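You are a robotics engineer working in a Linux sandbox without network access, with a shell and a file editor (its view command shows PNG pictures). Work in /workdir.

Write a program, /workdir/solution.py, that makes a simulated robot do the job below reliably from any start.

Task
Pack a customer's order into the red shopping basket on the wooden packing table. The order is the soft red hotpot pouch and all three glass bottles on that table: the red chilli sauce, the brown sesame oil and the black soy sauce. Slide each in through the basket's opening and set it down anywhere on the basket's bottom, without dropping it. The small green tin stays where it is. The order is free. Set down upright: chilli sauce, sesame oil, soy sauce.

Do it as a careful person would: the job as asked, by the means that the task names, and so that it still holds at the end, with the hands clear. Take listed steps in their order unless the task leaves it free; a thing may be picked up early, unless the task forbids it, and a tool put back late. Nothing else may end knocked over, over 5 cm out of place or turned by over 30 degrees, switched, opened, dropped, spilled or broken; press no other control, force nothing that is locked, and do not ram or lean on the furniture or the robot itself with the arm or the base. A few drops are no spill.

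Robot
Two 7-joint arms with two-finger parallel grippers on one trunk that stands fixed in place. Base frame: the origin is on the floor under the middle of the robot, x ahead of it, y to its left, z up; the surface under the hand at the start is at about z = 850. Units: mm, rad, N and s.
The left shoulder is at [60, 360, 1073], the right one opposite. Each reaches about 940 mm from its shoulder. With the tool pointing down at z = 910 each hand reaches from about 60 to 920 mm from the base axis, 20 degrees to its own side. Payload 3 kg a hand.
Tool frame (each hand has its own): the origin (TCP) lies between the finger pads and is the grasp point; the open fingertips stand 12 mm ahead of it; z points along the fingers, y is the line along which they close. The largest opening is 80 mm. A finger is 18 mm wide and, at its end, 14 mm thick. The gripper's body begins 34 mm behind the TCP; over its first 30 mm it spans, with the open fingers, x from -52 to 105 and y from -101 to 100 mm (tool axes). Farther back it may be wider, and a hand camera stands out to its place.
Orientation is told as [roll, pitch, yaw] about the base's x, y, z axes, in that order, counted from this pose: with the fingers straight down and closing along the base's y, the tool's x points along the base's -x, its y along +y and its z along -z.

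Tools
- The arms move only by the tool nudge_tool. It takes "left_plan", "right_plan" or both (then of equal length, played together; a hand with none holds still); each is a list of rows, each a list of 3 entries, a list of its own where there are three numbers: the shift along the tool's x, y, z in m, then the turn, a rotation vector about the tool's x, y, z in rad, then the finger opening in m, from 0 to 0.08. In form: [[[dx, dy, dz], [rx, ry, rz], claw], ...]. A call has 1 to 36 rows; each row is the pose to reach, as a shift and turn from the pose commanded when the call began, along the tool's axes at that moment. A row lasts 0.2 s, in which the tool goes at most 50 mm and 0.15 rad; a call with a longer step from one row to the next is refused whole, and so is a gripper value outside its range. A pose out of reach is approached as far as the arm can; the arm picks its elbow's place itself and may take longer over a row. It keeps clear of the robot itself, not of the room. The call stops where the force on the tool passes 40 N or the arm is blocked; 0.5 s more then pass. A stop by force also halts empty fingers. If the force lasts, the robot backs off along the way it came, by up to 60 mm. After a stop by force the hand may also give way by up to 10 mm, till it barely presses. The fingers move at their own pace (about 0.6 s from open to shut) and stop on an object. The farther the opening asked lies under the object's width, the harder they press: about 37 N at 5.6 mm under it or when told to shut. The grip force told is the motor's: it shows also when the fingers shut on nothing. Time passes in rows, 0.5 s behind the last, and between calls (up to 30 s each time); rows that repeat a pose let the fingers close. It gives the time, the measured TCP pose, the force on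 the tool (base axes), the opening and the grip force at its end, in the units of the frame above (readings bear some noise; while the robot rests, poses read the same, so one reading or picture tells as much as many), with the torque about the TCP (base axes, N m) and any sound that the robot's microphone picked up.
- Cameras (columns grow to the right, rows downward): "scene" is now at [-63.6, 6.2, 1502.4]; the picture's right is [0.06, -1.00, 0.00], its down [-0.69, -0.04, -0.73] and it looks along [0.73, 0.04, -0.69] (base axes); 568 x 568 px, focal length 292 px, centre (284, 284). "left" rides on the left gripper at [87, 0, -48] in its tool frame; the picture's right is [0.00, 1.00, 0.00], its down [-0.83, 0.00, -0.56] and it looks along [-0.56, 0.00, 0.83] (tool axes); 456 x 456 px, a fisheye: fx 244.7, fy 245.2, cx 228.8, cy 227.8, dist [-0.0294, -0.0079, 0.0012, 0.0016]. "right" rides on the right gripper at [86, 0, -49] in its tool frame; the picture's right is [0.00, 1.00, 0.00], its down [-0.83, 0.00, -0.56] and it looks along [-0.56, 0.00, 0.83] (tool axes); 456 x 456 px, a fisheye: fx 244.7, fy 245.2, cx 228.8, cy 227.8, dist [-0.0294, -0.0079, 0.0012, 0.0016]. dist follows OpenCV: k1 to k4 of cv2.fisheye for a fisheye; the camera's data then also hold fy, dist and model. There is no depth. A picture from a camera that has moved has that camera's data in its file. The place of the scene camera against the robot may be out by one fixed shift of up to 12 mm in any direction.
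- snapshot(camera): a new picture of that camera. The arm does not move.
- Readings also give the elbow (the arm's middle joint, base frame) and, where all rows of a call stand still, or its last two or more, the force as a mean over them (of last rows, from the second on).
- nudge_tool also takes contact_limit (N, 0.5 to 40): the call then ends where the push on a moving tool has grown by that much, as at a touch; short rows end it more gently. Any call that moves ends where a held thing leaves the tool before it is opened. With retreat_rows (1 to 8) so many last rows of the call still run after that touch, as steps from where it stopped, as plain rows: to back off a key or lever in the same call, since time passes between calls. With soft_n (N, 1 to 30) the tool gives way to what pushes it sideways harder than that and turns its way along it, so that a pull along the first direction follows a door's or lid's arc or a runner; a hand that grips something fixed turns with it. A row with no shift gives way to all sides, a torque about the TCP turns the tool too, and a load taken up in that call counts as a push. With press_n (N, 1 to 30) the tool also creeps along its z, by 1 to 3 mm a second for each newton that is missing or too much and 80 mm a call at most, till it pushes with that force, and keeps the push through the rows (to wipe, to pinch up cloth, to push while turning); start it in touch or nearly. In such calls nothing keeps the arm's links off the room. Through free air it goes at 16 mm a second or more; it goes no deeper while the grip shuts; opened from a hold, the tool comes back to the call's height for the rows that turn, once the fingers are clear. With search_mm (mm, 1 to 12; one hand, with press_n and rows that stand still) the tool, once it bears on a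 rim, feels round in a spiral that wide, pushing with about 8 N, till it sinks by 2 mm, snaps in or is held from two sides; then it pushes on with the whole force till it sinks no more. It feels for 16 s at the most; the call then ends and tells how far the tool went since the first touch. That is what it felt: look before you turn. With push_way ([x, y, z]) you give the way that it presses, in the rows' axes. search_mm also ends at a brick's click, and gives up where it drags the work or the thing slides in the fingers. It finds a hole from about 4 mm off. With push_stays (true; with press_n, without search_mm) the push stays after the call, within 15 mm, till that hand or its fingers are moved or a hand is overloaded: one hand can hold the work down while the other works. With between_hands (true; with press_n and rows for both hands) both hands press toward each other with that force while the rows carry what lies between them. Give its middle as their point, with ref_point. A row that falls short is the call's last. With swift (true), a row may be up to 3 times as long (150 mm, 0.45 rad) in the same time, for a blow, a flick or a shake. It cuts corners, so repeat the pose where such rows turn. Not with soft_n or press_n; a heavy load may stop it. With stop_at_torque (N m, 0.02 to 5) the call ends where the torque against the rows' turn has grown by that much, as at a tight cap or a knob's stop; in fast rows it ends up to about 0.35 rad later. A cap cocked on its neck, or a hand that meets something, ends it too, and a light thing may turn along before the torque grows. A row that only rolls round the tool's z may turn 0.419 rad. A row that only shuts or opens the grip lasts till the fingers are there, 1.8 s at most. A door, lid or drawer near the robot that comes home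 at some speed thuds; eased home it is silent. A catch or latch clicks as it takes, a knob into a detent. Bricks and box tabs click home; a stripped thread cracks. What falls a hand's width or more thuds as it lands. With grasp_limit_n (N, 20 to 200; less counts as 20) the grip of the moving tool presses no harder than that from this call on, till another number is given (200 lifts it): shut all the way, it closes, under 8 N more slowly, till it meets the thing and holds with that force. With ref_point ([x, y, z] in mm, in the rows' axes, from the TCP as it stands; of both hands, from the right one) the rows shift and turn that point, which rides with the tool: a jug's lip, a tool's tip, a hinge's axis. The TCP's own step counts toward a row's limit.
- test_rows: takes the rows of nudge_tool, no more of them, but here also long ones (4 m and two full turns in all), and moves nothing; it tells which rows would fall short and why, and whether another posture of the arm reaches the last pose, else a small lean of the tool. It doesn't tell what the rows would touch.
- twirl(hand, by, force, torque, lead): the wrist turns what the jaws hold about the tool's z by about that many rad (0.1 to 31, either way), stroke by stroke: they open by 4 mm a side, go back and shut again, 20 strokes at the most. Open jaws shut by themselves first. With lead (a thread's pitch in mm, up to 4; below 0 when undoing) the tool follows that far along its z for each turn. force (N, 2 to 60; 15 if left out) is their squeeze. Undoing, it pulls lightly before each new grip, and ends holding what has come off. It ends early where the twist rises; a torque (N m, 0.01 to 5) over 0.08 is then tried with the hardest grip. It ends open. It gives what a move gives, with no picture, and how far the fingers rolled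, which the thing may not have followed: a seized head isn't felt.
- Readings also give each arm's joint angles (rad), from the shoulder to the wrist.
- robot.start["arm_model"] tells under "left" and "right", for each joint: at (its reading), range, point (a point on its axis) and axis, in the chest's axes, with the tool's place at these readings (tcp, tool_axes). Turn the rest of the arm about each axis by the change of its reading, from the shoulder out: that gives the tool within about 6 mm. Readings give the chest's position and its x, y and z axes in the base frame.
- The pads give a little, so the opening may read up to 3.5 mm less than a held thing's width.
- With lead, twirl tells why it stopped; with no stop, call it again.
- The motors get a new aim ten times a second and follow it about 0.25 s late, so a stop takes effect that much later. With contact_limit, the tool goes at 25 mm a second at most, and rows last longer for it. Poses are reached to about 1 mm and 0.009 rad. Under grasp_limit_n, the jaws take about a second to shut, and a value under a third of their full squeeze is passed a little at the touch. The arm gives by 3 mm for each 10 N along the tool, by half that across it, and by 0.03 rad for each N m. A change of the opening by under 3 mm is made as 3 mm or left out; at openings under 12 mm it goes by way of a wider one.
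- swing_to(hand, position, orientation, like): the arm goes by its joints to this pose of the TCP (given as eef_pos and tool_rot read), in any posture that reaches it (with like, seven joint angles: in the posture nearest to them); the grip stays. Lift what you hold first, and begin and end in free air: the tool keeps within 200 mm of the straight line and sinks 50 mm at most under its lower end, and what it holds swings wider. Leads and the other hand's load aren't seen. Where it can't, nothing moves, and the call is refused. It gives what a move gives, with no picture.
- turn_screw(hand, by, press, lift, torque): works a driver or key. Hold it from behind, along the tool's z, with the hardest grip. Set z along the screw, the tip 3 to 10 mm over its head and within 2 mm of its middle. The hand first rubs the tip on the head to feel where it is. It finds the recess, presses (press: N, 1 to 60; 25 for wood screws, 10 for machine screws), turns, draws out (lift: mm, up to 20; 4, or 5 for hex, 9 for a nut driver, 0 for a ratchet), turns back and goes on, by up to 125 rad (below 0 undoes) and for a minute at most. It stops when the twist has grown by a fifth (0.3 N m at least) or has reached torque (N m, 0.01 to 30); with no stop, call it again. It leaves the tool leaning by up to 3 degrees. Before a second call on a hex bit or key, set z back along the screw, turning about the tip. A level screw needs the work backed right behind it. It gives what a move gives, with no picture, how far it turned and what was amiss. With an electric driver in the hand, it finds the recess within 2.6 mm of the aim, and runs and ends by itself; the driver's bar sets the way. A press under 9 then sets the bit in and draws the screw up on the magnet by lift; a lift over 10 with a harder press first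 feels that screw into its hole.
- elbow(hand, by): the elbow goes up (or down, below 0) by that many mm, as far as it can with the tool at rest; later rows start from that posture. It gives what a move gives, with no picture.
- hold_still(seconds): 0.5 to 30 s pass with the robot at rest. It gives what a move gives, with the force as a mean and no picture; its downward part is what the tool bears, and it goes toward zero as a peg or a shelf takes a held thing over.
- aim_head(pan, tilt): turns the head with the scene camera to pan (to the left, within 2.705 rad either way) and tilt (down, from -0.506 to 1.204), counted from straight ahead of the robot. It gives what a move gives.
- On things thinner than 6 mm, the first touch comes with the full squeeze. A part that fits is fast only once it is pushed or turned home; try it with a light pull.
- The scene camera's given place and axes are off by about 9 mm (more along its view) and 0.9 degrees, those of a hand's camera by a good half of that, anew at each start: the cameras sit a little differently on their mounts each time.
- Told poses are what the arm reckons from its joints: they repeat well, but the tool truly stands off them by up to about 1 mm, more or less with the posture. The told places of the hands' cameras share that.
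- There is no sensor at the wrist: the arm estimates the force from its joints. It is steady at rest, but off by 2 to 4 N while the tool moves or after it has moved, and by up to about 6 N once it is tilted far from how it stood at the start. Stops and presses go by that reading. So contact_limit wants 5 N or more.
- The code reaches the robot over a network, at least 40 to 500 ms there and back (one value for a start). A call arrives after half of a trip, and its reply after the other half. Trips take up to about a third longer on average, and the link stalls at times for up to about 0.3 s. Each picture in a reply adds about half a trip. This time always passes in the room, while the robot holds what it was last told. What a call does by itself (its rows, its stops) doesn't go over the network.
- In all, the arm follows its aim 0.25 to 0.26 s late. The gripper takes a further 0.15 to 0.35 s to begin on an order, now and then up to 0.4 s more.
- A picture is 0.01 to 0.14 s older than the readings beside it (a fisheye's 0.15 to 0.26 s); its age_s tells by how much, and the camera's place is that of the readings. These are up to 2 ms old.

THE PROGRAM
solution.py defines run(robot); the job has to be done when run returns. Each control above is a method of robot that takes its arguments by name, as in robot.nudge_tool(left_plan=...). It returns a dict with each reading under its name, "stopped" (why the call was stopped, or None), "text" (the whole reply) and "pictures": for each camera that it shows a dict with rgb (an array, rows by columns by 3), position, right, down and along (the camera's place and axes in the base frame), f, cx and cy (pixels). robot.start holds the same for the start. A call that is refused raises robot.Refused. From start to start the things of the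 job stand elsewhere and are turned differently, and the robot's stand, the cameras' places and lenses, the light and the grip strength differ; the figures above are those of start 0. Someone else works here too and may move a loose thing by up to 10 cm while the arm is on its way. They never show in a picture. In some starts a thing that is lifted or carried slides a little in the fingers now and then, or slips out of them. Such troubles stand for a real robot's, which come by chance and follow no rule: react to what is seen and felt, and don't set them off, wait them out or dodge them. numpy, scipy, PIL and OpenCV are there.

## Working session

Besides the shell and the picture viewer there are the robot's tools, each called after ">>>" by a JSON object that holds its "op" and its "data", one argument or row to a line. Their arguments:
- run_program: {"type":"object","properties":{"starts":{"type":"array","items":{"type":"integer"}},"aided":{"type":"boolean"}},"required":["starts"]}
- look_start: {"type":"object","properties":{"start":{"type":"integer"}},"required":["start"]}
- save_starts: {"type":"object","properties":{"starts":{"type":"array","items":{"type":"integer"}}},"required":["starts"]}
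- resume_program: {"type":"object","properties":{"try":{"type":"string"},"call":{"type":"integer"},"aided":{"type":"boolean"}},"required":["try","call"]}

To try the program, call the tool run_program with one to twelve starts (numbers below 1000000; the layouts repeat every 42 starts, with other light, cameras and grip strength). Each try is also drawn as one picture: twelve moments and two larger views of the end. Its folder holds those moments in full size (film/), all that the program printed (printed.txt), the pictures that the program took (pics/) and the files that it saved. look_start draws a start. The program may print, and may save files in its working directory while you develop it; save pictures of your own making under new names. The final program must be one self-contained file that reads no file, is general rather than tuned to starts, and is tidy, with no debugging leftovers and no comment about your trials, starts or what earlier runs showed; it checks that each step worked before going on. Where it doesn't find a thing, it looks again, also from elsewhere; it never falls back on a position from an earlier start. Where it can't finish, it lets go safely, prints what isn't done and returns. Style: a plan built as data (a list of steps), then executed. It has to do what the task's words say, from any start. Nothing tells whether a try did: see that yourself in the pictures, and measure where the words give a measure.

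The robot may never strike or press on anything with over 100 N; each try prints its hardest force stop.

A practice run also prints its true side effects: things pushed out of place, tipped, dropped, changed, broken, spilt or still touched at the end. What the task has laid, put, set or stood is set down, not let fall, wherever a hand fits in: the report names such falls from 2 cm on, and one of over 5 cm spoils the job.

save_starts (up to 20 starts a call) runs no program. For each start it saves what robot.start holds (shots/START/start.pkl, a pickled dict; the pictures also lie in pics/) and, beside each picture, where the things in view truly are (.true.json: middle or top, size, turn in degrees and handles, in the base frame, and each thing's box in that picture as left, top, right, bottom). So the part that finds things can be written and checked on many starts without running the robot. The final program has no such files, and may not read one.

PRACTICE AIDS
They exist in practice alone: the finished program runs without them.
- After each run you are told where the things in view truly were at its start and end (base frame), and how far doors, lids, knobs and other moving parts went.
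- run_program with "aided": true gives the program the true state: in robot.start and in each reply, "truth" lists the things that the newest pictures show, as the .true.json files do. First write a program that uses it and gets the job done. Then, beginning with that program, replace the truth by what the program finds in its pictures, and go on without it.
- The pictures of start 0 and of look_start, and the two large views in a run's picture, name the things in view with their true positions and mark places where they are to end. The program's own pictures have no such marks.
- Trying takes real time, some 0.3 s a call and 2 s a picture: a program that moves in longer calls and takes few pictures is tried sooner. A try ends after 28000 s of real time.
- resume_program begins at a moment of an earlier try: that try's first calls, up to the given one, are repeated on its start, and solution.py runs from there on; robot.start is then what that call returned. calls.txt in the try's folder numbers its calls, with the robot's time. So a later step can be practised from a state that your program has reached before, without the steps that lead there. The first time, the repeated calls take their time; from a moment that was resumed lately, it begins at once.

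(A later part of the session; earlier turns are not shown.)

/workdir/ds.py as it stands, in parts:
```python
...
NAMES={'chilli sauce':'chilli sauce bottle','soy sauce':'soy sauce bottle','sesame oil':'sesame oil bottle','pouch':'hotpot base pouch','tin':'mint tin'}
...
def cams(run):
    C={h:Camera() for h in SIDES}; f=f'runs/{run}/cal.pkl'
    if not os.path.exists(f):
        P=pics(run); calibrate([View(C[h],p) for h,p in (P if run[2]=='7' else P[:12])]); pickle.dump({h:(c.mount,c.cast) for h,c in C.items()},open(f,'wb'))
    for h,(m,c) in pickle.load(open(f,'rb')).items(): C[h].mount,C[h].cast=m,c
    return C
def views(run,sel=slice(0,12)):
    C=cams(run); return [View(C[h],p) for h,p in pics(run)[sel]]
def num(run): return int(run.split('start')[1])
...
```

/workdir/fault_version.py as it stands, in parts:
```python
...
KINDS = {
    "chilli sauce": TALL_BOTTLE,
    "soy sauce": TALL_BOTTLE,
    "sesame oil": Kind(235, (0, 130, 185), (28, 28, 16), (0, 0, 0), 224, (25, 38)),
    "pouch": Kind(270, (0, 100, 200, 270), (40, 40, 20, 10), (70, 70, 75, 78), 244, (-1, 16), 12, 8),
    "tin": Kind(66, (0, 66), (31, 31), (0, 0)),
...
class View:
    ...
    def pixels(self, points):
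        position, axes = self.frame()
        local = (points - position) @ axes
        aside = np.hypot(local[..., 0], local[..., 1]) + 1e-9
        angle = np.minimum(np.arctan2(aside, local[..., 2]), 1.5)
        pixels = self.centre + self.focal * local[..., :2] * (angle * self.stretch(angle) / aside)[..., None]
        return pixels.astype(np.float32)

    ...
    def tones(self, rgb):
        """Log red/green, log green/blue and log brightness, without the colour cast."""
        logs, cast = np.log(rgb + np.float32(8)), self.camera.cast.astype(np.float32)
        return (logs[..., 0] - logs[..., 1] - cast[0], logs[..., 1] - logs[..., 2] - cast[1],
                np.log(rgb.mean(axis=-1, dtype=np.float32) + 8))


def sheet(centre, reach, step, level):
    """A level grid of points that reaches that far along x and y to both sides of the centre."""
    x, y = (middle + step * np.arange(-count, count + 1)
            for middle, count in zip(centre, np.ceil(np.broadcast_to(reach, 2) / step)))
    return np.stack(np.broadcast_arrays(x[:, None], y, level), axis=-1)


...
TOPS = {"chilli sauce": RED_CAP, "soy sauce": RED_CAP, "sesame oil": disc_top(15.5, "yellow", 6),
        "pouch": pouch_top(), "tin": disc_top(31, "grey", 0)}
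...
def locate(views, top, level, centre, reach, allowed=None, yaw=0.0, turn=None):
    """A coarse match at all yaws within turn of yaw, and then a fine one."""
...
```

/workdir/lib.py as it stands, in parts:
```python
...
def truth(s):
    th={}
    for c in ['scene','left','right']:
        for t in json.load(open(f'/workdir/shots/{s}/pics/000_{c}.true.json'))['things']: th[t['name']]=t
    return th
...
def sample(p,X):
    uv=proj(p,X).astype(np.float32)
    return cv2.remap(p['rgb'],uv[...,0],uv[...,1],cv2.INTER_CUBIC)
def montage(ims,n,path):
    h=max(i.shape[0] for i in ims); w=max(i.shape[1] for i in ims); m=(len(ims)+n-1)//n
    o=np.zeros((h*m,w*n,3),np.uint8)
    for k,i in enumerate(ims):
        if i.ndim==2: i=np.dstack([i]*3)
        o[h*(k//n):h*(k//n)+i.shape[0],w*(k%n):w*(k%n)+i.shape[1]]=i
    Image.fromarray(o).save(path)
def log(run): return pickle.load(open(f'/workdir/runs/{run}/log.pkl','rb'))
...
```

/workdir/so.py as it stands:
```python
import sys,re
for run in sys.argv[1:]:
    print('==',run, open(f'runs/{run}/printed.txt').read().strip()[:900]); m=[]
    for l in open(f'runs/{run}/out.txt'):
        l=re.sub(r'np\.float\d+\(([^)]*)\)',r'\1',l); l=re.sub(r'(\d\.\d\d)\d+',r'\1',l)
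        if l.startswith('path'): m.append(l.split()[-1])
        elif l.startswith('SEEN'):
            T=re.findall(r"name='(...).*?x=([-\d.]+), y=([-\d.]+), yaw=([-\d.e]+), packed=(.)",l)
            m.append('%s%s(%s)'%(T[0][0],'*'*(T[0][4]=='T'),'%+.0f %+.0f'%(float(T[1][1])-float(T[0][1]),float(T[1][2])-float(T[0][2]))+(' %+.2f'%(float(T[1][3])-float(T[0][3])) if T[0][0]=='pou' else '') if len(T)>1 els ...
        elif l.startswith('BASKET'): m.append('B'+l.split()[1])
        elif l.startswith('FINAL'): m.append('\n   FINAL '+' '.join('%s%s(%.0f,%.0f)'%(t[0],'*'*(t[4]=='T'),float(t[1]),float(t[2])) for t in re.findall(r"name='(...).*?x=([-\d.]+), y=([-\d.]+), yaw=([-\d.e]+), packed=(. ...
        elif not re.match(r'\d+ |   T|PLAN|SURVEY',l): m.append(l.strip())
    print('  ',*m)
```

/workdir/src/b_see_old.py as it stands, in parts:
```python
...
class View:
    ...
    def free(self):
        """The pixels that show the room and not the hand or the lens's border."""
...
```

>>> {"op": "run_program", "data": {
  "starts": [1008,1011,1013]
}}

```text
start 1008: the program ran to its end; ended at 1019 s after 488 calls; force stops 0; side effects: none; picture: runs/016_start1008/film.png
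truly, at the start (base frame, mm): chilli sauce bottle middle [661.0, 257.0, 975.0], turned -90.0 degrees; basket top [713.0, -265.0, 854.0], turned -144.0 degrees; sesame oil bottle middle [452.0, 391.0, 968.0], turned 90.0 degrees; hotpot base pouch middle [843.0, 110.0, 985.0], turned -92.0 degrees; soy sauce bottle middle [765.0, 375.0, 975.0], turned 176.0 degrees; shopping basket right handle middle [583.0, -361.0, 1084.0], turned to 90.0 degrees (shut 90.0, open -12.0); shopping basket left handle middle [844.0, -171.0, 1084.0], turned to 90.0 degrees (shut 90.0, open -12.0); shopping basket middle [713.0, -265.0, 965.0], turned -144.0 degrees; mint tin middle [570.0, 452.0, 883.0], turned 0.0 degrees; small dark soy carton middle [900.0, -200.0, 1470.0], turned -91.0 degrees; small noodle carton middle [900.0, 360.0, 1470.0], turned -86.0 degrees
truly, at the end (base frame, mm): chilli sauce bottle middle [844.0, -240.0, 979.0], turned -134.0 degrees; sesame oil bottle middle [452.0, 391.0, 968.0], turned 90.0 degrees; hotpot base pouch middle [625.0, -316.0, 988.0]; soy sauce bottle middle [713.0, -197.0, 979.0], turned 126.0 degrees; shopping basket right handle middle [583.0, -361.0, 1084.0], turned to 90.0 degrees (shut 90.0, open -12.0); small noodle carton middle [900.0, 360.0, 1470.0], turned -86.0 degrees; small cooking wine carton middle [900.0, 640.0, 1470.0], turned -89.0 degrees
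truly, parts that move: shopping basket right handle turns from 90 (shut) to -12 (open) degrees: 90 at the start, 90 to 90 on the way, 90 at the end; shopping basket left handle turns from 90 (shut) to -12 (open) degrees: 90 at the start, 90 to 90 on the way, 90 at the end; packing table third bay top drawer slides from 0 (shut) to 336 (open) mm: 0 at the start, 0 to 0 on the way, 0 at the end
Looking again: the chilli sauce is not seen where it was.
Looking again: the basket is not seen where it was.
Looking again: the chilli sauce slipped out of the fingers.
On the way back, the right arm was stopped: it fell short of its aim.
Looking again: the pouch slipped out of the fingers.
Not done: the sesame oil is not in the basket, and it was not found.

start 1011: the program ran to its end; ended at 715 s after 350 calls; force stops 0; side effects: none; picture: runs/016_start1011/film.png
truly, at the start (base frame, mm): chilli sauce bottle middle [520.0, 255.0, 975.0], turned 0.0 degrees; sesame oil bottle middle [427.0, 536.0, 968.0], turned 90.0 degrees; hotpot base pouch middle [684.0, 219.0, 985.0], turned -180.0 degrees; soy sauce bottle middle [697.0, 437.0, 975.0], turned 70.0 degrees; shopping basket right handle middle [749.0, -109.0, 1084.0], turned to 90.0 degrees (shut 90.0, open -12.0); shopping basket middle [680.0, -255.0, 965.0], turned 64.0 degrees; shopping basket left handle middle [609.0, -400.0, 1084.0], turned to 90.0 degrees (shut 90.0, open -12.0); mint tin middle [520.0, 555.0, 883.0], turned 0.0 degrees; packing table third bay top drawer middle [546.0, -171.0, 706.0], slid to 0.0 (shut 0.0, open 336.0); small dark soy carton middle [850.0, -250.0, 1470.0], turned -91.0 degrees
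truly, at the end (base frame, mm): chilli sauce bottle middle [748.0, -242.0, 979.0], turned -28.0 degrees; sesame oil bottle middle [651.0, -197.0, 971.0], turned -42.0 degrees; hotpot base pouch middle [639.0, -362.0, 988.0]; soy sauce bottle middle [784.0, -172.0, 979.0], turned 28.0 degrees; shopping basket left handle middle [609.0, -400.0, 1084.0], turned to 90.0 degrees (shut 90.0, open -12.0); small cooking wine carton middle [850.0, 590.0, 1470.0], turned -89.0 degrees; small noodle carton middle [850.0, 310.0, 1470.0], turned -86.0 degrees; small dark soy carton middle [850.0, -250.0, 1470.0], turned -91.0 degrees
truly, parts that move: shopping basket right handle turns from 90 (shut) to -12 (open) degrees: 90 at the start, 90 to 90 on the way, 90 at the end; shopping basket left handle turns from 90 (shut) to -12 (open) degrees: 90 at the start, 90 to 90 on the way, 90 at the end; packing table third bay top drawer slides from 0 (shut) to 336 (open) mm: 0 at the start, 0 to 0 on the way, 0 at the end
Looking again: the soy sauce is not seen where it was.
Looking again: the basket is not seen where it was.
Looking again: the soy sauce slipped out of the fingers.
Looking again: the pouch slipped out of the fingers.

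start 1013: the program ran to its end; ended at 709 s after 375 calls; force stops 0; side effects: none; picture: runs/016_start1013/film.png
truly, at the start (base frame, mm): chilli sauce bottle middle [570.0, 128.0, 975.0], turned 0.0 degrees; basket top [716.0, -242.0, 854.0], turned 83.0 degrees; sesame oil bottle middle [490.0, 361.0, 968.0], turned -172.0 degrees; hotpot base pouch middle [783.0, 187.0, 985.0], turned -179.0 degrees; soy sauce bottle middle [623.0, 232.0, 975.0], turned -163.0 degrees; shopping basket right handle middle [734.0, -81.0, 1084.0], turned to 90.0 degrees (shut 90.0, open -12.0); shopping basket middle [716.0, -242.0, 965.0], turned 83.0 degrees; shopping basket left handle middle [696.0, -403.0, 1084.0], turned to 90.0 degrees (shut 90.0, open -12.0); mint tin middle [570.0, 428.0, 883.0], turned 0.0 degrees
truly, at the end (base frame, mm): chilli sauce bottle middle [665.0, -196.0, 979.0], turned -29.0 degrees; sesame oil bottle middle [672.0, -117.0, 971.0], turned 87.0 degrees; hotpot base pouch middle [712.0, -360.0, 988.0]; soy sauce bottle middle [785.0, -132.0, 979.0], turned 161.0 degrees; shopping basket left handle middle [696.0, -403.0, 1084.0], turned to 90.0 degrees (shut 90.0, open -12.0); small cooking wine carton middle [900.0, 640.0, 1470.0], turned -89.0 degrees; small noodle carton middle [900.0, 360.0, 1470.0], turned -86.0 degrees
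truly, parts that move: shopping basket right handle turns from 90 (shut) to -12 (open) degrees: 90 at the start, 90 to 90 on the way, 90 at the end; shopping basket left handle turns from 90 (shut) to -12 (open) degrees: 90 at the start, 90 to 90 on the way, 90 at the end; packing table third bay top drawer slides from 0 (shut) to 336 (open) mm: 0 at the start, 0 to 0 on the way, 0 at the end
Looking again: the chilli sauce is not seen where it was.
Looking again: the basket is not seen where it was.
Looking again: the chilli sauce slipped out of the fingers.
On the way back, the right arm was stopped: it fell short of its aim.
Looking again: the pouch slipped out of the fingers.
```

```bash
cd /workdir; python3 so.py 016_start1008 016_start1013 | cut -c1-1500; grep -n "SURVEY\|FAULT" runs/016_start1008/out.txt | sed -E 's/np.float64\(([-0-9]+)\.[0-9]*\)/\1/g' | cut -c1-480; cat e21.py; cat lib.py | head -40
```

```text
== 016_start1008 Looking again: the chilli sauce is not seen where it was.
Looking again: the basket is not seen where it was.
Looking again: the chilli sauce slipped out of the fingers.
On the way back, the right arm was stopped: it fell short of its aim.
Looking again: the pouch slipped out of the fingers.
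Not done: the sesame oil is not in the basket, and it was not found.
   FAULT unseen FAULT moved Thing(name='chilli sauce', x=614.50, y=256.93, yaw=0.0, packed=False) 27.1 chi(+20 -4) 27.4 FAULT basket 27.7 chi(+0 +0) 26.0 chi(+1 +0) 27.5 27.8 chi(+2 -2) 20.4 B0.53 27.7 27.9 chi(+2 +0) 20.7 FAULT slip bottle 27.7 27.6 chi(+2 -1) 20.7 B0.56 chi*(-2 +0) 26.0 27.4 soy(+0 +0) 26.0 soy(-3 +0) 27.4 28.1 soy(-2 -2) 21.3 B0.53 soy*(-2 -2) 27.4 20.3 pou(+0 -0 +0.01) 23.9 FAULT slip pouch 21.8 20.3 pou(+0 -1 +0.00) 22.5 pou(-14 +0 -0.04) 23.4 22.5 pou(-8 +0 +0.05) 25.4 B0.62 pou*(+1 +4 -0.23) 27.9 
   FINAL chi*(842,-240) pou*(640,-316) soy*(711,-197) tin(569,452)
== 016_start1013 Looking again: the chilli sauce is not seen where it was.
Looking again: the basket is not seen where it was.
Looking again: the chilli sauce slipped out of the fingers.
On the way back, the right arm was stopped: it fell short of its aim.
Looking again: the pouch slipped out of the fingers.
   FAULT unseen FAULT moved Thing(name='chilli sauce', x=523.50, y=126.43, yaw=0.0, packed=False) 26.2 soy(+0 +0) 19.7 B0.53 soy*(+0 -2) 26.8 25.2 ses(-1 -3) 19.4 B0.59 ses*(-2 +0) 26.6 27.7 chi(NONE) 27.8 FAULT basket 27.7 chi(+0 -2) 20.5 B0.62 27.8 27.8 chi(+2 -1) 19.0 FAULT slip bottle 27.7 27.7 chi(+0 -1) 19.2 B0.63 chi*(+2 -0) 27.3 24.5 pou(+1 +2 +0.08) 22.3 FAULT slip pouch 26.3 22.5 pou(-1 +4 +0.04) 25.3 pou(-14 -4 -0.03) 28.1 22.4 pou(-2 +2 +0.03) 21.3 B0.58 pou*(-1 -6 +0.10) 27.6 
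   FINAL chi*(662,-198) pou*(698,-361) ses*(669,-119) soy*(782,-133) tin(568,427)
29:FAULT unseen
30:SURVEY Scene(back=1030, basket=Basket(x=712, y=-266, yaw=0), things=(Thing(name='chilli sauce', x=659, y=256, yaw=0.0, packed=False), Thing(name='pouch', x=847, y=110, yaw=-1, packed=False), Thing(name='tin', x=569, y=451, yaw=0.0, packed=False)))
51:SURVEY Scene(back=1032, basket=Basket(x=712, y=-265, yaw=0), things=(Thing(name='chilli sauce', x=659, y=256, yaw=0.0, packed=False), Thing(name='pouch', x=849, y=111, yaw=-1, packed=False), Thing(name='sesame oil', x=449, y=388, yaw=0.0, packed=False), Thing(name='soy sauce', x=763, y=374, yaw=0.0, packed=False), Thing(name='tin', x=569, y=451, yaw=0.0, packed=False)))
52:FAULT moved Thing(name='chilli sauce', x=614, y=256, yaw=0.0, packed=False)
86:SURVEY Scene(back=1030, basket=Basket(x=713, y=-265, yaw=0), things=(Thing(name='chilli sauce', x=659, y=256, yaw=0.0, packed=False), Thing(name='pouch', x=848, y=112, yaw=-1, packed=False), Thing(name='soy sauce', x=763, y=374, yaw=0.0, packed=False), Thing(name='tin', x=569, y=451, yaw=0.0, packed=False)))
107:SURVEY Scene(back=1030, basket=Basket(x=713, y=-265, yaw=0), things=(Thing(name='chilli sauce', x=659, y=256, yaw=0.0, packed=False), Thing(name='pouch', x=849, y=110, yaw=-1, packed=False), Thing(name='soy sauce', x=763, y=374, yaw=0.0, packed=False), Thing(name='tin', x=569, y=452, yaw=0.0, packed=False)))
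108:FAULT basket
188:SURVEY Scene(back=1032, basket=Basket(x=712, y=-265, yaw=0), things=(Thing(name='chilli sauce', x=639, y=66, yaw=0.0, packed=False), Thing(name='pouch', x=848, y=111, yaw=-1, packed=False), Thing(name='soy sauce', x=762, y=373, yaw=0.0, packed=False), Thing(name='tin', x=569, y=451, yaw=0.0, packed=False)))
209:SURVEY Scene(back=1030, basket=Basket(x=713, y=-265, yaw=0), things=(Thing(name='chilli sauce', x=638, y=66, yaw=0.0, packed=False), Thing(name='pouch', x=849, y=110, yaw=-1, packed=False), Thing(name='soy sauce', x=763, y=374, yaw=0.0, packed=False), Thing(name='tin', x=569, y=451, yaw=0.0, packed=False)))
221:FAULT slip bottle
255:SURVEY Scene(back=1030, basket=Basket(x=713, y=-265, yaw=0), things=(Thing(name='chilli sauce', x=639, y=67, yaw=0.0, packed=False), Thing(name='pouch', x=848, y=112, yaw=-1, packed=False), Thing(name='soy sauce', x=762, y=374, yaw=0.0, packed=False), Thing(name='tin', x=569, y=451, yaw=0.0, packed=False)))
276:SURVEY Scene(back=1030, basket=Basket(x=713, y=-265, yaw=0), things=(Thing(name='chilli sauce', x=639, y=67, yaw=0.0, packed=False), Thing(name='pouch', x=849, y=110, yaw=-1, packed=False), Thing(name='soy sauce', x=763, y=374, yaw=0.0, packed=False), Thing(name='tin', x=569, y=451, yaw=0.0, packed=False)))
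381:FAULT slip pouch
413:SURVEY Scene(back=1030, basket=Basket(x=712, y=-264, yaw=0), things=(Thing(name='chilli sauce', x=840, y=-239, yaw=0.0, packed=True), Thing(name='pouch', x=866, y=102, yaw=-1, packed=False), Thing(name='soy sauce', x=711, y=-197, yaw=0.0, packed=True), Thing(name='tin', x=569, y=452, yaw=0.0, packed=False)))
434:SURVEY Scene(back=1030, basket=Basket(x=712, y=-265, yaw=0), things=(Thing(name='chilli sauce', x=842, y=-238, yaw=0.0, packed=True), Thing(name='pouch', x=868, y=104, yaw=-1, packed=False), Thing(name='soy sauce', x=710, y=-196, yaw=0.0, packed=True), Thing(name='tin', x=569, y=452, yaw=0.0, packed=False)))
540:SURVEY Scene(back=1032, basket=Basket(x=712, y=-265, yaw=0), things=(Thing(name='chilli sauce', x=841, y=-240, yaw=0.0, packed=True), Thing(name='pouch', x=639, y=-315, yaw=-3, packed=True), Thing(name='soy sauce', x=711, y=-196, yaw=0.0, packed=True), Thing(name='tin', x=569, y=451, yaw=0.0, packed=False)))
561:SURVEY Scene(back=1030, basket=Basket(x=713, y=-265, yaw=0), things=(Thing(name='chilli sauce', x=841, y=-240, yaw=0.0, packed=True), Thing(name='pouch', x=639, y=-315, yaw=-3, packed=True), Thing(name='soy sauce', x=711, y=-196, yaw=0.0, packed=True), Thing(name='tin', x=569, y=451, yaw=0.0, packed=False)))
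from ds import *
import re
for f in sorted(glob.glob('runs/%s_start*/log.pkl'%sys.argv[2]))[int(sys.argv[1])::2]:
    run=f[5:-8]; V=views(run)
    ln=[x for x in open(f[:-7]+'out.txt') if x.startswith('SURVEY')][0]
    sc=eval(re.sub(r'np\.float\d+\(([^)]*)\)',r'\1',ln)[7:]); b=sc.basket
    o='%-12s L%3.0f R%3.0f B%.2f'%(run,V[2].rgb[V[2].free>0].mean(),V[7].rgb[V[7].free>0].mean(),locate(V,BASKET_TOP,RIM_Z,(b.x,b.y),5,yaw=b.yaw,turn=.02)[0])
    for t in sc.things: o+=' %s %.2f'%(t.name[:3],locate(V,TOPS[t.name],t.foot+t.kind.height,t.xy,5,yaw=t.yaw,turn=.05)[0])
    st,l=log(run); P=[View(cams(run)[k['camera']],r['pictures'][k['camera']]) for n,k,r in l if n=='snapshot']
    cur=[]; o+=' |'
    for x in open(f[:-7]+'out.txt'):
        m=re.match(r'(\d+) snapshot',x)
        if m: k=int(m.group(1)); h=l[k-1][1]['camera']; v=View(cams(run)[h],l[k-1][2]['pictures'][h])
        elif x.startswith('SEEN') and 'pouch' not in x:
            t=eval('('+re.sub(r'np\.float\d+\(([^)]*)\)',r'\1',x)[5:].replace(') Thing','),Thing').replace(') None','),None')+')')[0]
            o+=' %s%.2f'%(t.name[1],locate([v],TOPS[t.name],t.foot+t.kind.height,t.xy,9)[0])
    print(o,flush=True)
import json,pickle,glob,numpy as np,cv2
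from PIL import Image
def truth(s):
    th={}
    for c in ['scene','left','right']:
        for t in json.load(open(f'/workdir/shots/{s}/pics/000_{c}.true.json'))['things']: th[t['name']]=t
    return th
def start(s): return pickle.load(open(f'/workdir/shots/{s}/start.pkl','rb'))
def loadpic(png):
    d=json.load(open(png[:-4]+'.json'))
    for k in ('position','right','down','along','dist'):
        if k in d: d[k]=np.array(d[k],float)
    d['rgb']=np.array(Image.open(png).convert('RGB'))
    return d
def proj(p,X):
    R=np.array([p['right'],p['down'],p['along']]); c=(np.asarray(X,float)-p['position'])@R.T
    if p.get('model')=='fisheye':
        r=np.hypot(c[...,0],c[...,1])+1e-9; t=np.arctan2(r,c[...,2]); k=p['dist']
        td=t*(1+k[0]*t**2+k[1]*t**4+k[2]*t**6+k[3]*t**8)
        return np.stack([p['cx']+p['f']*td*c[...,0]/r,p['cy']+p['fy']*td*c[...,1]/r],-1)
    return np.stack([p['cx']+p['f']*c[...,0]/c[...,2],p['cy']+p['f']*c[...,1]/c[...,2]],-1)
def ray(p,uv):
    uv=np.asarray(uv,float)
    x=(uv[...,0]-p['cx'])/p['f']; y=(uv[...,1]-p['cy'])/p.get('fy',p['f'])
    R=np.array([p['right'],p['down'],p['along']])
    if p.get('model')=='fisheye':
        td=np.hypot(x,y)+1e-12; t=td.copy(); k=p['dist']
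        for _ in range(8): t=td/(1+k[0]*t**2+k[1]*t**4+k[2]*t**6+k[3]*t**8)
        d=np.stack([np.sin(t)*x/td,np.sin(t)*y/td,np.cos(t)],-1)
    else:
        d=np.stack([x,y,np.ones_like(x)],-1); d/=np.linalg.norm(d,axis=-1,keepdims=True)
    return d@R
def onplane(p,uv,ax,val):
    d=ray(p,uv); t=(val-p['position'][ax])/d[...,ax]
    return p['position']+d*t[...,None]
def sample(p,X):
    uv=proj(p,X).astype(np.float32)
    return cv2.remap(p['rgb'],uv[...,0],uv[...,1],cv2.INTER_CUBIC)
def montage(ims,n,path):
    h=max(i.shape[0] for i in ims); w=max(i.shape[1] for i in ims); m=(len(ims)+n-1)//n
```

```bash
cd /workdir; for r in 1008 1013; do grep -n -A14 "FAULT slip bottle" runs/016_start$r/out.txt | cut -c1-260; done
```

```text
221:FAULT slip bottle
222-193 nudge r [638.7, 67.1, 1102.9] F [2.0, 1.3, 3.5] gap 58.4 0.1 q [ 0.27  0.27  0.38  1.89 -0.21  0.38 -3.  ] 427.4 
223-194 nudge r [639.0, 67.4, 1128.5] F [-0.4, 0.4, 2.1] gap 58.4 0.0 q [ 0.26  0.25  0.4   1.86 -0.19  0.43 -3.02] 428.6 
224-195 nudge r [639.0, 67.2, 1128.3] F [-0.6, 0.5, 2.0] gap 0.0 27.0 q [ 0.26  0.25  0.4   1.86 -0.19  0.43 -3.02] 431.1 
225-196 nudge r [638.4, 66.8, 1114.6] F [1.1, 0.5, 20.7] gap 0.0 27.1 q [ 0.26  0.26  0.39  1.89 -0.21  0.38 -3.  ] 432.8 
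226-197 nudge r [638.8, 66.7, 1114.7] F [1.1, 1.1, 3.1] gap 57.6 0.0 q [ 0.26  0.26  0.39  1.89 -0.21  0.38 -3.  ] 435.7 
227-198 nudge r [619.4, 52.5, 1138.3] F [1.0, 2.3, 1.1] gap 57.6 0.0 q [ 0.23  0.16  0.42  1.95 -0.14  0.42 -3.04] 437.2 
228-199 nudge r [619.5, 52.7, 1138.3] F [0.9, 2.5, 1.0] gap 57.6 0.1 q [ 0.23  0.16  0.42  1.94 -0.14  0.42 -3.04] 438.9 
229-200 nudge r [600.2, 38.9, 1150.3] F [-0.5, 1.6, 1.8] gap 57.6 0.1 q [ 0.2   0.07  0.44  2.02 -0.07  0.42 -3.09] 440.2 
230-path margin 27.7
231-201 nudge r [596.8, 38.8, 1159.0] F [1.8, 1.0, 2.1] gap 57.6 0.1 q [ 0.21  0.06  0.44  1.99 -0.08  0.49 -3.06] 441.5 
232-202 nudge r [577.6, 0.4, 1271.1] F [-0.1, 2.0, 3.0] gap 57.6 0.1 q [ 0.19 -0.14  0.4   1.95  0.06  0.67 -3.15] 443.0 
233-203 nudge r [593.9, -236.5, 1320.3] F [0.9, 3.1, 1.7] gap 57.6 0.0 q [ 0.05 -0.35  0.15  2.02  0.06  0.89 -3.15] 445.5 
234-204 nudge r [500.8, -499.8, 1372.0] F [0.0, 3.6, 2.1] gap 57.6 0.1 q [-0.21 -0.54 -0.07  2.   -0.05  1.15 -3.11] 448.2 
235-205 snapshot {'camera': 'left'}
216:FAULT slip bottle
217-183 nudge r [568.2, 125.2, 1103.0] F [2.2, -1.4, 0.9] gap 57.8 0.0 q [ 0.23  0.27  0.57  1.85 -0.25  0.58 -2.99] 376.1 
218-184 nudge r [568.0, 124.3, 1128.5] F [2.6, -2.5, -3.2] gap 57.8 0.0 q [ 0.21  0.25  0.59  1.81 -0.22  0.64 -3.01] 377.1 
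219-185 nudge r [568.0, 124.4, 1128.3] F [2.6, -2.4, -3.2] gap 0.0 21.9 q [ 0.21  0.25  0.59  1.81 -0.22  0.64 -3.01] 379.2 
220-186 nudge r [567.6, 124.8, 1114.7] F [0.8, -4.4, 19.7] gap 0.0 22.4 q [ 0.22  0.26  0.58  1.84 -0.24  0.59 -2.99] 380.8 
221-187 nudge r [567.6, 124.9, 1115.0] F [3.1, -1.7, -0.6] gap 58.3 0.0 q [ 0.22  0.26  0.58  1.84 -0.24  0.59 -2.99] 383.5 
222-188 nudge r [553.9, 112.3, 1138.5] F [3.1, -0.6, -3.1] gap 58.3 0.1 q [ 0.18  0.17  0.61  1.88 -0.16  0.62 -3.04] 384.8 
223-189 nudge r [553.9, 112.3, 1138.5] F [3.1, -0.5, -3.0] gap 58.3 0.1 q [ 0.18  0.17  0.61  1.88 -0.16  0.63 -3.04] 386.4 
224-190 nudge r [540.0, 99.3, 1149.4] F [3.0, -1.6, -1.4] gap 58.3 0.1 q [ 0.15  0.09  0.63  1.94 -0.09  0.63 -3.09] 387.4 
225-path margin 27.7
226-191 nudge r [527.8, 92.2, 1177.7] F [2.2, -0.9, -2.1] gap 58.3 0.1 q [ 0.14  0.02  0.63  1.95 -0.02  0.68 -3.12] 388.6 
227-192 nudge r [527.7, 40.2, 1277.6] F [2.3, -2.1, -2.1] gap 58.3 0.0 q [ 0.11 -0.16  0.55  1.9   0.14  0.83 -3.24] 390.0 
228-193 nudge r [556.7, -199.9, 1328.1] F [2.9, 0.7, -0.2] gap 58.3 0.1 q [-0.06 -0.41  0.3   1.99  0.13  1.03 -3.16] 392.4 
229-194 nudge r [501.0, -499.7, 1374.8] F [0.8, 0.0, -2.2] gap 58.3 0.1 q [-0.31 -0.53  0.01  2.    0.    1.16 -3.15] 395.2 
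230-195 snapshot {'camera': 'left'}
```

```bash
cd /workdir; cat ds.py; python3 - <<'EOF'
import pickle
st,l=pickle.load(open('runs/016_start1008/log.pkl','rb'))
for k in (196,197,198):
    n,kw,r=l[k-1]; print(k,kw['right_plan'][-1],len(kw['right_plan'])); print('\n'.join(x for x in r['text'].split('\n') if not x.startswith(('left','chest','head')))[:700]); print()
EOF
grep -h "fell short\|falls short\|out of reach" runs/*/out.txt | cut -c1-300 | head
```

```text
import sys,time,os
os.environ['OMP_NUM_THREADS']=os.environ['OPENBLAS_NUM_THREADS']='1'
from lib import truth,start,pickle,montage,glob,Image,log
exec(open('src/a_model.py').read()+open('src/b_see.py').read())
cv2.setNumThreads(1)
np.set_printoptions(precision=2,suppress=True,linewidth=170)
NAMES={'chilli sauce':'chilli sauce bottle','soy sauce':'soy sauce bottle','sesame oil':'sesame oil bottle','pouch':'hotpot base pouch','tin':'mint tin'}
BACK={5:1030,6:1080,8:980,9:1030,10:980,11:1080,14:980,15:980,16:980,17:1030,0:1030,4:1030,25:1030,26:1030,29:1030}
def true_scene(s):
    th=truth(s); b=th['shopping basket']
    return Scene(BACK.get(s,1030),Basket(*b['centre'][:2],np.radians(b['yaw'])),tuple(Thing(n,*th[t]['centre'][:2],np.radians(th[t]['yaw']) if n=='pouch' else 0.) for n,t in NAMES.items()))
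RUNS=['010_start%d'%s for s in (5,6,8,9,10,11,14,15,16,17)]+['007_start%d'%s for s in (0,4,25,26,29)]
def pics(run):
    st,l=log(run)
    if run.startswith('007'): return [(h,r['pictures'][h]) for t,r in l if t=='snap' for h in r['pictures'] if h!='scene']
    return [(k['camera'],r['pictures'][k['camera']]) for n,k,r in l if n=='snapshot' and k['camera']!='scene']
def cams(run):
    C={h:Camera() for h in SIDES}; f=f'runs/{run}/cal.pkl'
    if not os.path.exists(f):
        P=pics(run); calibrate([View(C[h],p) for h,p in (P if run[2]=='7' else P[:12])]); pickle.dump({h:(c.mount,c.cast) for h,c in C.items()},open(f,'wb'))
    for h,(m,c) in pickle.load(open(f,'rb')).items(): C[h].mount,C[h].cast=m,c
    return C
def views(run,sel=slice(0,12)):
    C=cams(run); return [View(C[h],p) for h,p in pics(run)[sel]]
def num(run): return int(run.split('start')[1])
def paint(M):
    e=np.hypot(M[...,0],M[...,1]); return (np.clip(np.dstack([M[...,2],e,e]),0,1)*255).astype(np.uint8)[::-1,::-1]
if __name__=='__main__':
    old=pickle.load(open('cal.pkl','rb'))
    for run in RUNS:
        C=cams(run); print(run,*[(C[h].mount-old[run][h])*[1e3,1e3,1e3,1,1,1] for h in SIDES],C['left'].cast,C['right'].cast)
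def closeups(run):
    """(kind, view, name, truth dict) for the pictures after the survey"""
    st,l=log(run); C=cams(run); th={t['name']:t for t in st.get('truth',[])}; n=0; res=[]; last=None
    for i,(name,kw,r) in enumerate(l):
        for t in r.get('truth') or []: th[t['name']]=t
        if name!='snapshot': last=r; continue
        h=kw['camera']
        if h=='scene': continue
        n+=1
        if n<=12: continue
        p=np.array(last[h+'_eef_pos']); held=last[h+'_finger_gap']<45
        near=min(list(NAMES)[:4],key=lambda k:np.linalg.norm(np.array(th[NAMES[k]]['centre'][:2])-p[:2]))
        res.append((i+1,'held' if held else 'close' if p[2]<1200 else 'home',View(C[h],r['pictures'][h]),near,dict(th)))
    return res
196 [[-0.015183036150854805, -0.0004450217900972705, 0.019870577969655908], [0.0, 0.0, 0.0], 0.0] 5
clock: 432.8
right_eef_pos: [638.4, 66.8, 1114.6]
right_tool_rot: [-0.002, 0.646, -2.508]
right_force: [1.1, 0.5, 20.7]
right_wrist_torque: [-0.07, 0.11, -0.01]
right_finger_gap: 0.0
right_grasp_force: 27.1
right_joint angles: [0.264, 0.258, 0.387, 1.885, -0.213, 0.377, -2.997]
right_elbow: [201.0, -289.9, 1359.0]
right joints allow a turn about the tool's z of: [5.76, -1.047]

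197 [[0.0, 0.0, 0.0], [0.0, 0.0, 0.0], 0.058] 5
clock: 435.7
right_eef_pos: [638.8, 66.7, 1114.7]
right_tool_rot: [-0.002, 0.644, -2.506]
right_force: [1.1, 1.1, 3.1]
right_mean force: [1.09, 1.0, 3.19]
right_wrist_torque: [-0.06, 0.24, -0.08]
right_finger_gap: 57.6
right_grasp_force: 0.0
right_joint angles: [0.262, 0.258, 0.389, 1.885, -0.215, 0.379, -2.997]
right_elbow: [201.0, -289.9, 1359.0]
right joints allow a turn about the tool's z of: [5.76, -1.047]

198 [[0.0020829929863591854, -5.525822622352134e-06, -0.04276290762729027], [0.0, 0.0, 0.0], 0.058] 4
clock: 437.2
right_eef_pos: [619.4, 52.5, 1138.3]
right_tool_rot: [0.002, 0.634, -2.506]
right_force: [1.0, 2.3, 1.1]
right_wrist_torque: [-0.21, 0.28, -0.24]
right_finger_gap: 57.6
right_grasp_force: 0.0
right_joint angles: [0.225, 0.161, 0.422, 1.946, -0.143, 0.419, -3.044]
right_elbow: [173.9, -299.0, 1373.0]
right joints allow a turn about the tool's z of: [5.236, -1.047]

['left hand out of reach, approached as far as the arm can: row 2 (row 2: joint 6 at its end (1 is at the shoulder); short by 18.0 mm and 0.0 rad)']
['left hand out of reach, approached as far as the arm can: row 1 (row 1: joint 6 at its end (1 is at the shoulder); short by 22.0 mm and 0.0 rad)']
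['left hand out of reach, approached as far as the arm can: row 3 (row 3: joint 6 at its end (1 is at the shoulder); short by 30.0 mm and 0.0 rad)']
['left hand out of reach, approached as far as the arm can: row 17 (row 17: joint 1 at its end (1 is at the shoulder); short by 3.0 mm and 0.0 rad)']
['left hand out of reach, approached as far as the arm can: row 1 (row 1: joint 1 at its end (1 is at the shoulder); short by 22.0 mm and 0.0 rad)']
```

```bash
cd /workdir; grep -l "out of reach" runs/*/out.txt; sed -n 40,70p lib.py; python3 - <<'EOF'
from ds import *
import glob
V=views('016_start1008',slice(0,22))
print(cams('016_start1008')['left'].mount,cams('016_start1008')['left'].cast,cams('016_start1008')['right'].cast)
ims=[]
for i,v in enumerate(V):
    p=np.array([452,391,850+235.]); px=v.pixels(p); 
    ok=v.sample(p[None,None])[1][0,0]
    print(i,v.picture['position'],px,ok)
    if ok:
        rgb,_=v.sample(sheet(p[:2],50,0.5,p[2]-3)); rgb=rgb[::-1,::-1].copy(); cv2.putText(rgb,str(i),(5,20),0,0.7,(0,255,0),2); ims.append(rgb)
montage(ims,5,'v/a.png')
for sel in (slice(0,12),slice(0,22),slice(2,12),slice(12,22)):
    print(sel,locate(V[sel],TOPS['sesame oil'],1085,(452,391),10))
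for i,v in enumerate(V): print(i,'%.2f'%locate([v],TOPS['sesame oil'],1085,(452,391),6)[0],end='; ')
EOF
```

```text
runs/005_start0/out.txt
runs/006_start0/out.txt
    h=max(i.shape[0] for i in ims); w=max(i.shape[1] for i in ims); m=(len(ims)+n-1)//n
    o=np.zeros((h*m,w*n,3),np.uint8)
    for k,i in enumerate(ims):
        if i.ndim==2: i=np.dstack([i]*3)
        o[h*(k//n):h*(k//n)+i.shape[0],w*(k%n):w*(k%n)+i.shape[1]]=i
    Image.fromarray(o).save(path)
def log(run): return pickle.load(open(f'/workdir/runs/{run}/log.pkl','rb'))
def snaps(run): return {i+1:list(r['pictures'].values())[0] for i,(n,k,r) in enumerate(log(run)[1]) if n=='snapshot'}
[-0.    0.    0.    3.07 -0.5  -6.12] [0.01 0.08] [0.01 0.05]
0 [ 394.4  329.3 1378.1] [275.4  132.67] 1
1 [ 393.6 -330.  1378.9] [508.97 186.2 ] 0
2 [ 547.5  515.1 1456.7] [281.62 287.77] 1
3 [ 624.2  444.  1377. ] [231.34 430.53] 0
4 [ 508.3  248.8 1456.6] [134.15 230.2 ] 1
5 [ 624.7  127.  1367. ] [ 84.65 436.72] 0
6 [ 599.2  -62.3 1459.3] [ 85.49 382.17] 0
7 [ 548.  -515.2 1457.6] [-24.33 324.48] 0
8 [ 623.6 -443.5 1378.1] [-50.45 389.66] 0
9 [ 509.  -248.6 1458. ] [ -8.89 277.9 ] 0
10 [ 624.8 -126.  1368.2] [-32.58 279.82] 0
11 [ 599.5   62.  1460. ] [ 45.24 202.21] 1
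12 [ 547.5  515.  1456.9] [280.58 288.13] 1
13 [ 620.   568.3 1422.9] [306.85 385.67] 0
14 [ 587.8  300.1 1346.8] [149.04 400.29] 0
15 [ 472.    68.4 1392.6] [ 50.14 324.3 ] 0
16 [ 594.9   -9.1 1357.1] [ -2.34 354.69] 0
17 [ 548.1 -515.1 1457.7] [-24.31 322.86] 0
18 [ 620.5 -568.4 1424.3] [-40.15 361.35] 0
19 [ 588.5 -300.  1347.5] [-58.04 307.05] 0
20 [ 472.3  -68.  1393.4] [  8.39 171.53] 1
21 [ 595.     9.3 1358.1] [ -0.85 355.37] 0
slice(0, 12, None) (np.float32(0.31264195), array([450., 388.]), 0.0)
slice(0, 22, None) (np.float32(0.39111513), array([450., 388.]), 0.0)
slice(2, 12, None) (np.float32(0.20840952), array([452.5, 384.5]), 0.0)
slice(12, 22, None) (np.float32(0.59463114), array([449., 388.]), 0.0)
0 0.59; 1 0.00; 2 0.55; 3 0.00; 4 0.27; 5 0.00; 6 0.00; 7 0.00; 8 0.00; 9 0.00; 10 0.00; 11 0.21; 12 0.56; 13 0.15; 14 0.00; 15 0.00; 16 0.00; 17 0.00; 18 0.00; 19 0.00; 20 0.32; 21 0.00; 
```

View /workdir/v/a.png

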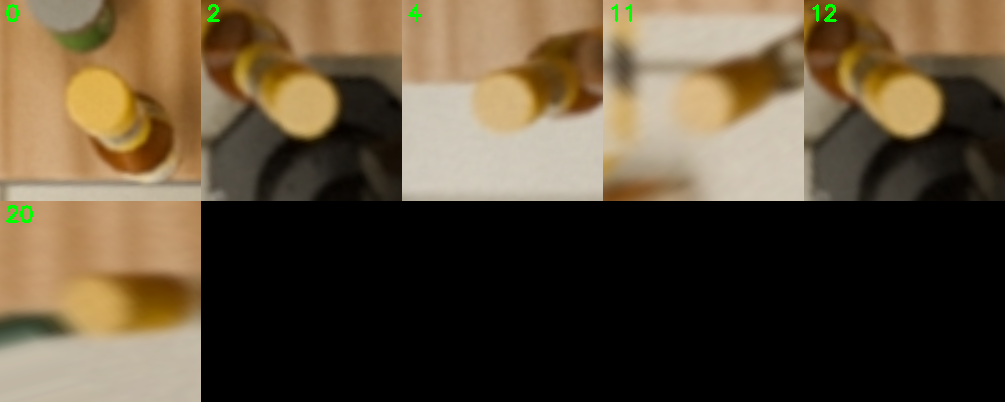

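```bash
cd /workdir; ls shots | sort -n | tr '\n' ' '; cat e20.py; cat > e30.py <<'EOF'
from ds import *
RUNS2=sorted(f[5:-8] for f in glob.glob('runs/01[0-6]_start*/log.pkl') if f[5:8] in ('010','012','013','014','015','016'))
def tones_at(run,name='sesame oil'):
    V=views(run); th=truth(num(run)%42); c=th[NAMES[name]]['centre']; o=[]
    for i,v in enumerate(V):
        p=sheet(c[:2],6,3,850+KINDS[name].height-3); rgb,free=v.sample(p)
        if free.all():
            a,b,l=[np.median(t) for t in v.tones(rgb)]; o.append('%d:%2.0f/%.2f/%.1f'%(i,np.degrees(np.arctan2(b,a)),np.hypot(a,b),l))
    return c,o
if __name__=='__main__':
    for run in RUNS2:
        c,o=tones_at(run); print(run[:3],num(run),c[:2],*o)
EOF
python3 e30.py
```

```text
0 1 2 3 4 5 6 7 8 9 10 11 12 13 14 15 16 17 18 19 20 21 22 23 24 25 26 27 28 29 from ds import *
import re
for f in sorted(glob.glob('runs/%s_start*/log.pkl'%sys.argv[1])):
    st,l=pickle.load(open(f,'rb')); o=[]; s=int(f.split('start')[1].split('/')[0])%42
    for i,(n,k,r) in enumerate(l):
        for h in SIDES:
            if k.get('contact_limit')==5 and h+'_plan' in k and r[h+'_finger_gap']>20:
                z=r[h+'_eef_pos'][2]; z0=min((1074,1078,1087,1091),key=lambda q:abs(q-z+.5)); o.append('%.0f%s'%(z,'' if r['stopped'] else '!'))
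    d=''
    ln=[x for x in open(f[:-7]+'out.txt') if x.startswith('SURVEY')]
    if ln and s<30 and s!=20:
        sc=eval(re.sub(r'np\.float\d+\(([^)]*)\)',r'\1',ln[0])[7:]); t=true_scene(s)
        d=[int(np.linalg.norm(a.xy-t.get(a.name).xy)) for a in sc.things]+[int(np.hypot(sc.basket.x-t.basket.x,sc.basket.y-t.basket.y))]
    print(f[5:-8],d,*o)
010 10 [501.0, 223.0] 0:83/2.12/4.8 4:79/1.23/4.9 9:77/0.98/5.0 11:75/0.85/4.9
010 11 [558.0, 272.0] 0:83/1.96/5.0 2:81/1.47/4.9 4:78/1.09/5.0 11:79/1.17/5.0
010 14 [500.0, 267.0] 0:80/1.13/4.9 4:76/0.78/4.9 11:71/0.45/5.0
010 15 [493.0, 292.0] 0:82/1.60/4.9 4:76/0.80/5.0 11:71/0.53/5.0
010 16 [655.0, 296.0] 0:83/2.18/4.9 2:82/1.80/4.9 4:81/1.54/4.9 6:76/0.98/5.1 10:72/0.80/5.0 11:72/0.77/5.1
010 17 [653.0, 288.0] 0:80/1.42/4.8 2:77/1.04/4.9 4:76/0.95/5.0 6:74/0.73/5.1 10:77/0.98/5.1 11:77/0.99/5.1
010 5 [490.0, 361.0] 0:81/1.39/4.8 4:71/0.54/5.1 11:70/0.45/5.1
010 6 [622.0, 533.0] 0:74/0.84/5.1 2:74/0.86/5.0 4:72/0.69/5.0 6:71/0.64/5.1 11:73/0.79/5.0
010 8 [412.0, 177.0] 0:81/1.42/4.9 4:72/0.58/5.0 6:65/0.35/5.2 9:71/0.49/5.1
010 9 [760.0, 21.0] 1:83/2.08/4.8 4:83/2.17/4.7 5:85/2.76/4.6 6:84/2.71/4.6 9:84/2.67/4.8 10:84/2.60/4.8 11:84/2.84/4.7
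012 0 [452.0, 391.0] 0:77/0.89/5.0 2:72/0.57/5.2 4:69/0.42/5.2 11:67/0.37/5.3
012 1 [513.0, 343.0] 0:73/0.80/5.0 2:71/0.63/5.0 4:68/0.53/5.1 11:68/0.46/5.3
012 2 [607.0, 460.0] 0:85/2.26/4.7 2:84/2.21/4.7 3:84/2.06/4.8 4:82/1.43/4.9 11:80/1.11/4.9
012 3 [427.0, 536.0] 0:77/0.80/4.9 2:69/0.40/5.0 4:70/0.41/5.1 11:71/0.48/5.1
013 21 [459.0, 536.0] 1:46/0.39/4.6 2:47/0.40/4.7 3:43/0.39/4.7 4:43/0.38/4.6 5:43/0.42/4.6 6:46/0.41/4.6 7:45/0.40/4.6 8:44/0.40/4.6 9:45/0.41/4.6
014 12 [621.0, 414.0] 0:85/2.71/4.7 2:84/2.30/4.6 3:85/2.77/4.7 4:82/1.54/4.9 6:79/1.09/4.9 11:81/1.43/4.8
014 13 [433.0, 103.0] 0:74/0.72/5.0 6:66/0.41/5.1 9:64/0.33/5.2
014 18 [693.0, 73.0] 0:84/2.59/4.7 1:83/2.18/4.7 2:84/2.19/4.9 3:84/2.36/4.8 4:85/2.61/4.9 5:84/2.70/4.7 6:84/2.56/4.7 9:83/2.16/4.8 10:83/1.93/4.9 11:85/2.66/4.8
014 19 [581.0, 237.0] 0:84/2.33/4.8 2:84/2.10/4.8 4:83/1.81/4.9 9:81/1.50/4.9 10:77/0.94/5.0 11:80/1.15/4.9
014 20 [639.0, 421.0] 0:84/2.05/4.8 2:83/1.82/4.8 3:85/2.81/4.7 4:80/1.17/5.0 6:78/0.92/5.0 11:81/1.34/4.9
014 22 [482.0, 167.0] 0:74/0.88/5.1 4:73/0.78/5.0 9:72/0.69/5.1 10:66/0.41/5.1 11:67/0.43/5.2
014 23 [552.0, 319.0] 0:75/0.93/5.0 2:73/0.77/5.0 4:71/0.71/5.1 11:70/0.62/5.2
014 25 [547.0, 384.0] 0:72/0.74/5.2 2:71/0.69/5.2 3:71/0.70/5.2 4:68/0.53/5.2 11:69/0.52/5.2
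014 4 [799.0, 197.0] 0:84/2.45/4.7 1:82/1.64/4.7 2:85/2.56/4.7 3:85/2.77/4.7 4:85/2.64/4.7 5:85/2.68/4.6 6:85/2.66/4.7 9:83/2.09/4.7 10:85/2.56/4.7 11:85/2.75/4.7
014 7 [655.0, 376.0] 0:85/2.47/4.7 2:84/2.30/4.7 3:85/2.66/4.6 4:83/1.95/4.8 5:81/1.26/4.9 6:81/1.40/4.9 11:83/1.98/4.8
015 24 [485.0, 337.0] 0:81/1.40/4.9 4:72/0.64/5.1 11:75/0.18/5.5
015 26 [599.0, 200.0] 0:83/1.93/5.0 2:82/1.70/5.0 4:80/1.42/5.0 5:75/0.85/5.1 9:80/1.44/4.8 10:78/1.07/4.8 11:77/1.00/4.8
015 27 [904.0, 313.0] 0:82/1.74/4.8 1:80/1.37/4.8 2:83/2.17/4.8 3:84/2.65/4.6 4:84/2.28/4.7 5:84/2.51/4.7 10:82/1.95/4.8 11:84/2.74/4.8
015 28 [541.0, 172.0] 0:84/2.18/4.8 2:83/1.83/4.8 4:80/1.27/4.9 5:73/0.71/4.9 9:79/1.22/5.0 10:72/0.60/5.1 11:73/0.68/5.0
015 29 [521.0, 524.0] 0:76/0.82/5.0 2:73/0.66/5.1 4:71/0.48/5.1 11:73/0.54/5.0
015 47 [490.0, 361.0] 0:84/2.10/4.7 4:75/0.74/4.9 11:72/0.55/5.3
015 48 [622.0, 533.0] 0:81/1.39/4.9 2:80/1.36/4.9 4:77/0.93/5.0 11:78/1.07/5.0
015 50 [412.0, 177.0] 0:82/1.58/4.9 4:75/0.74/5.1 6:67/0.36/5.3 9:72/0.51/5.0
015 55 [433.0, 103.0] 0:84/2.18/4.8 6:71/0.49/5.1 7:75/0.57/4.9 9:76/0.68/4.8
015 67 [547.0, 384.0] 0:84/2.08/4.8 2:81/1.40/4.8 3:81/1.52/4.7 4:77/0.95/5.0 11:75/0.76/5.0
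016 1008 [452.0, 391.0] 0:72/0.68/5.1 2:65/0.40/5.1 4:61/0.30/5.2 11:62/0.31/5.2
016 1011 [427.0, 536.0] 0:73/0.64/5.1 2:67/0.39/5.2 4:67/0.38/5.2 11:70/0.47/5.3
016 1013 [490.0, 361.0] 0:81/1.33/4.9 4:73/0.61/5.1 11:70/0.45/5.1<string>:431: RuntimeWarning: invalid value encountered in divide
```

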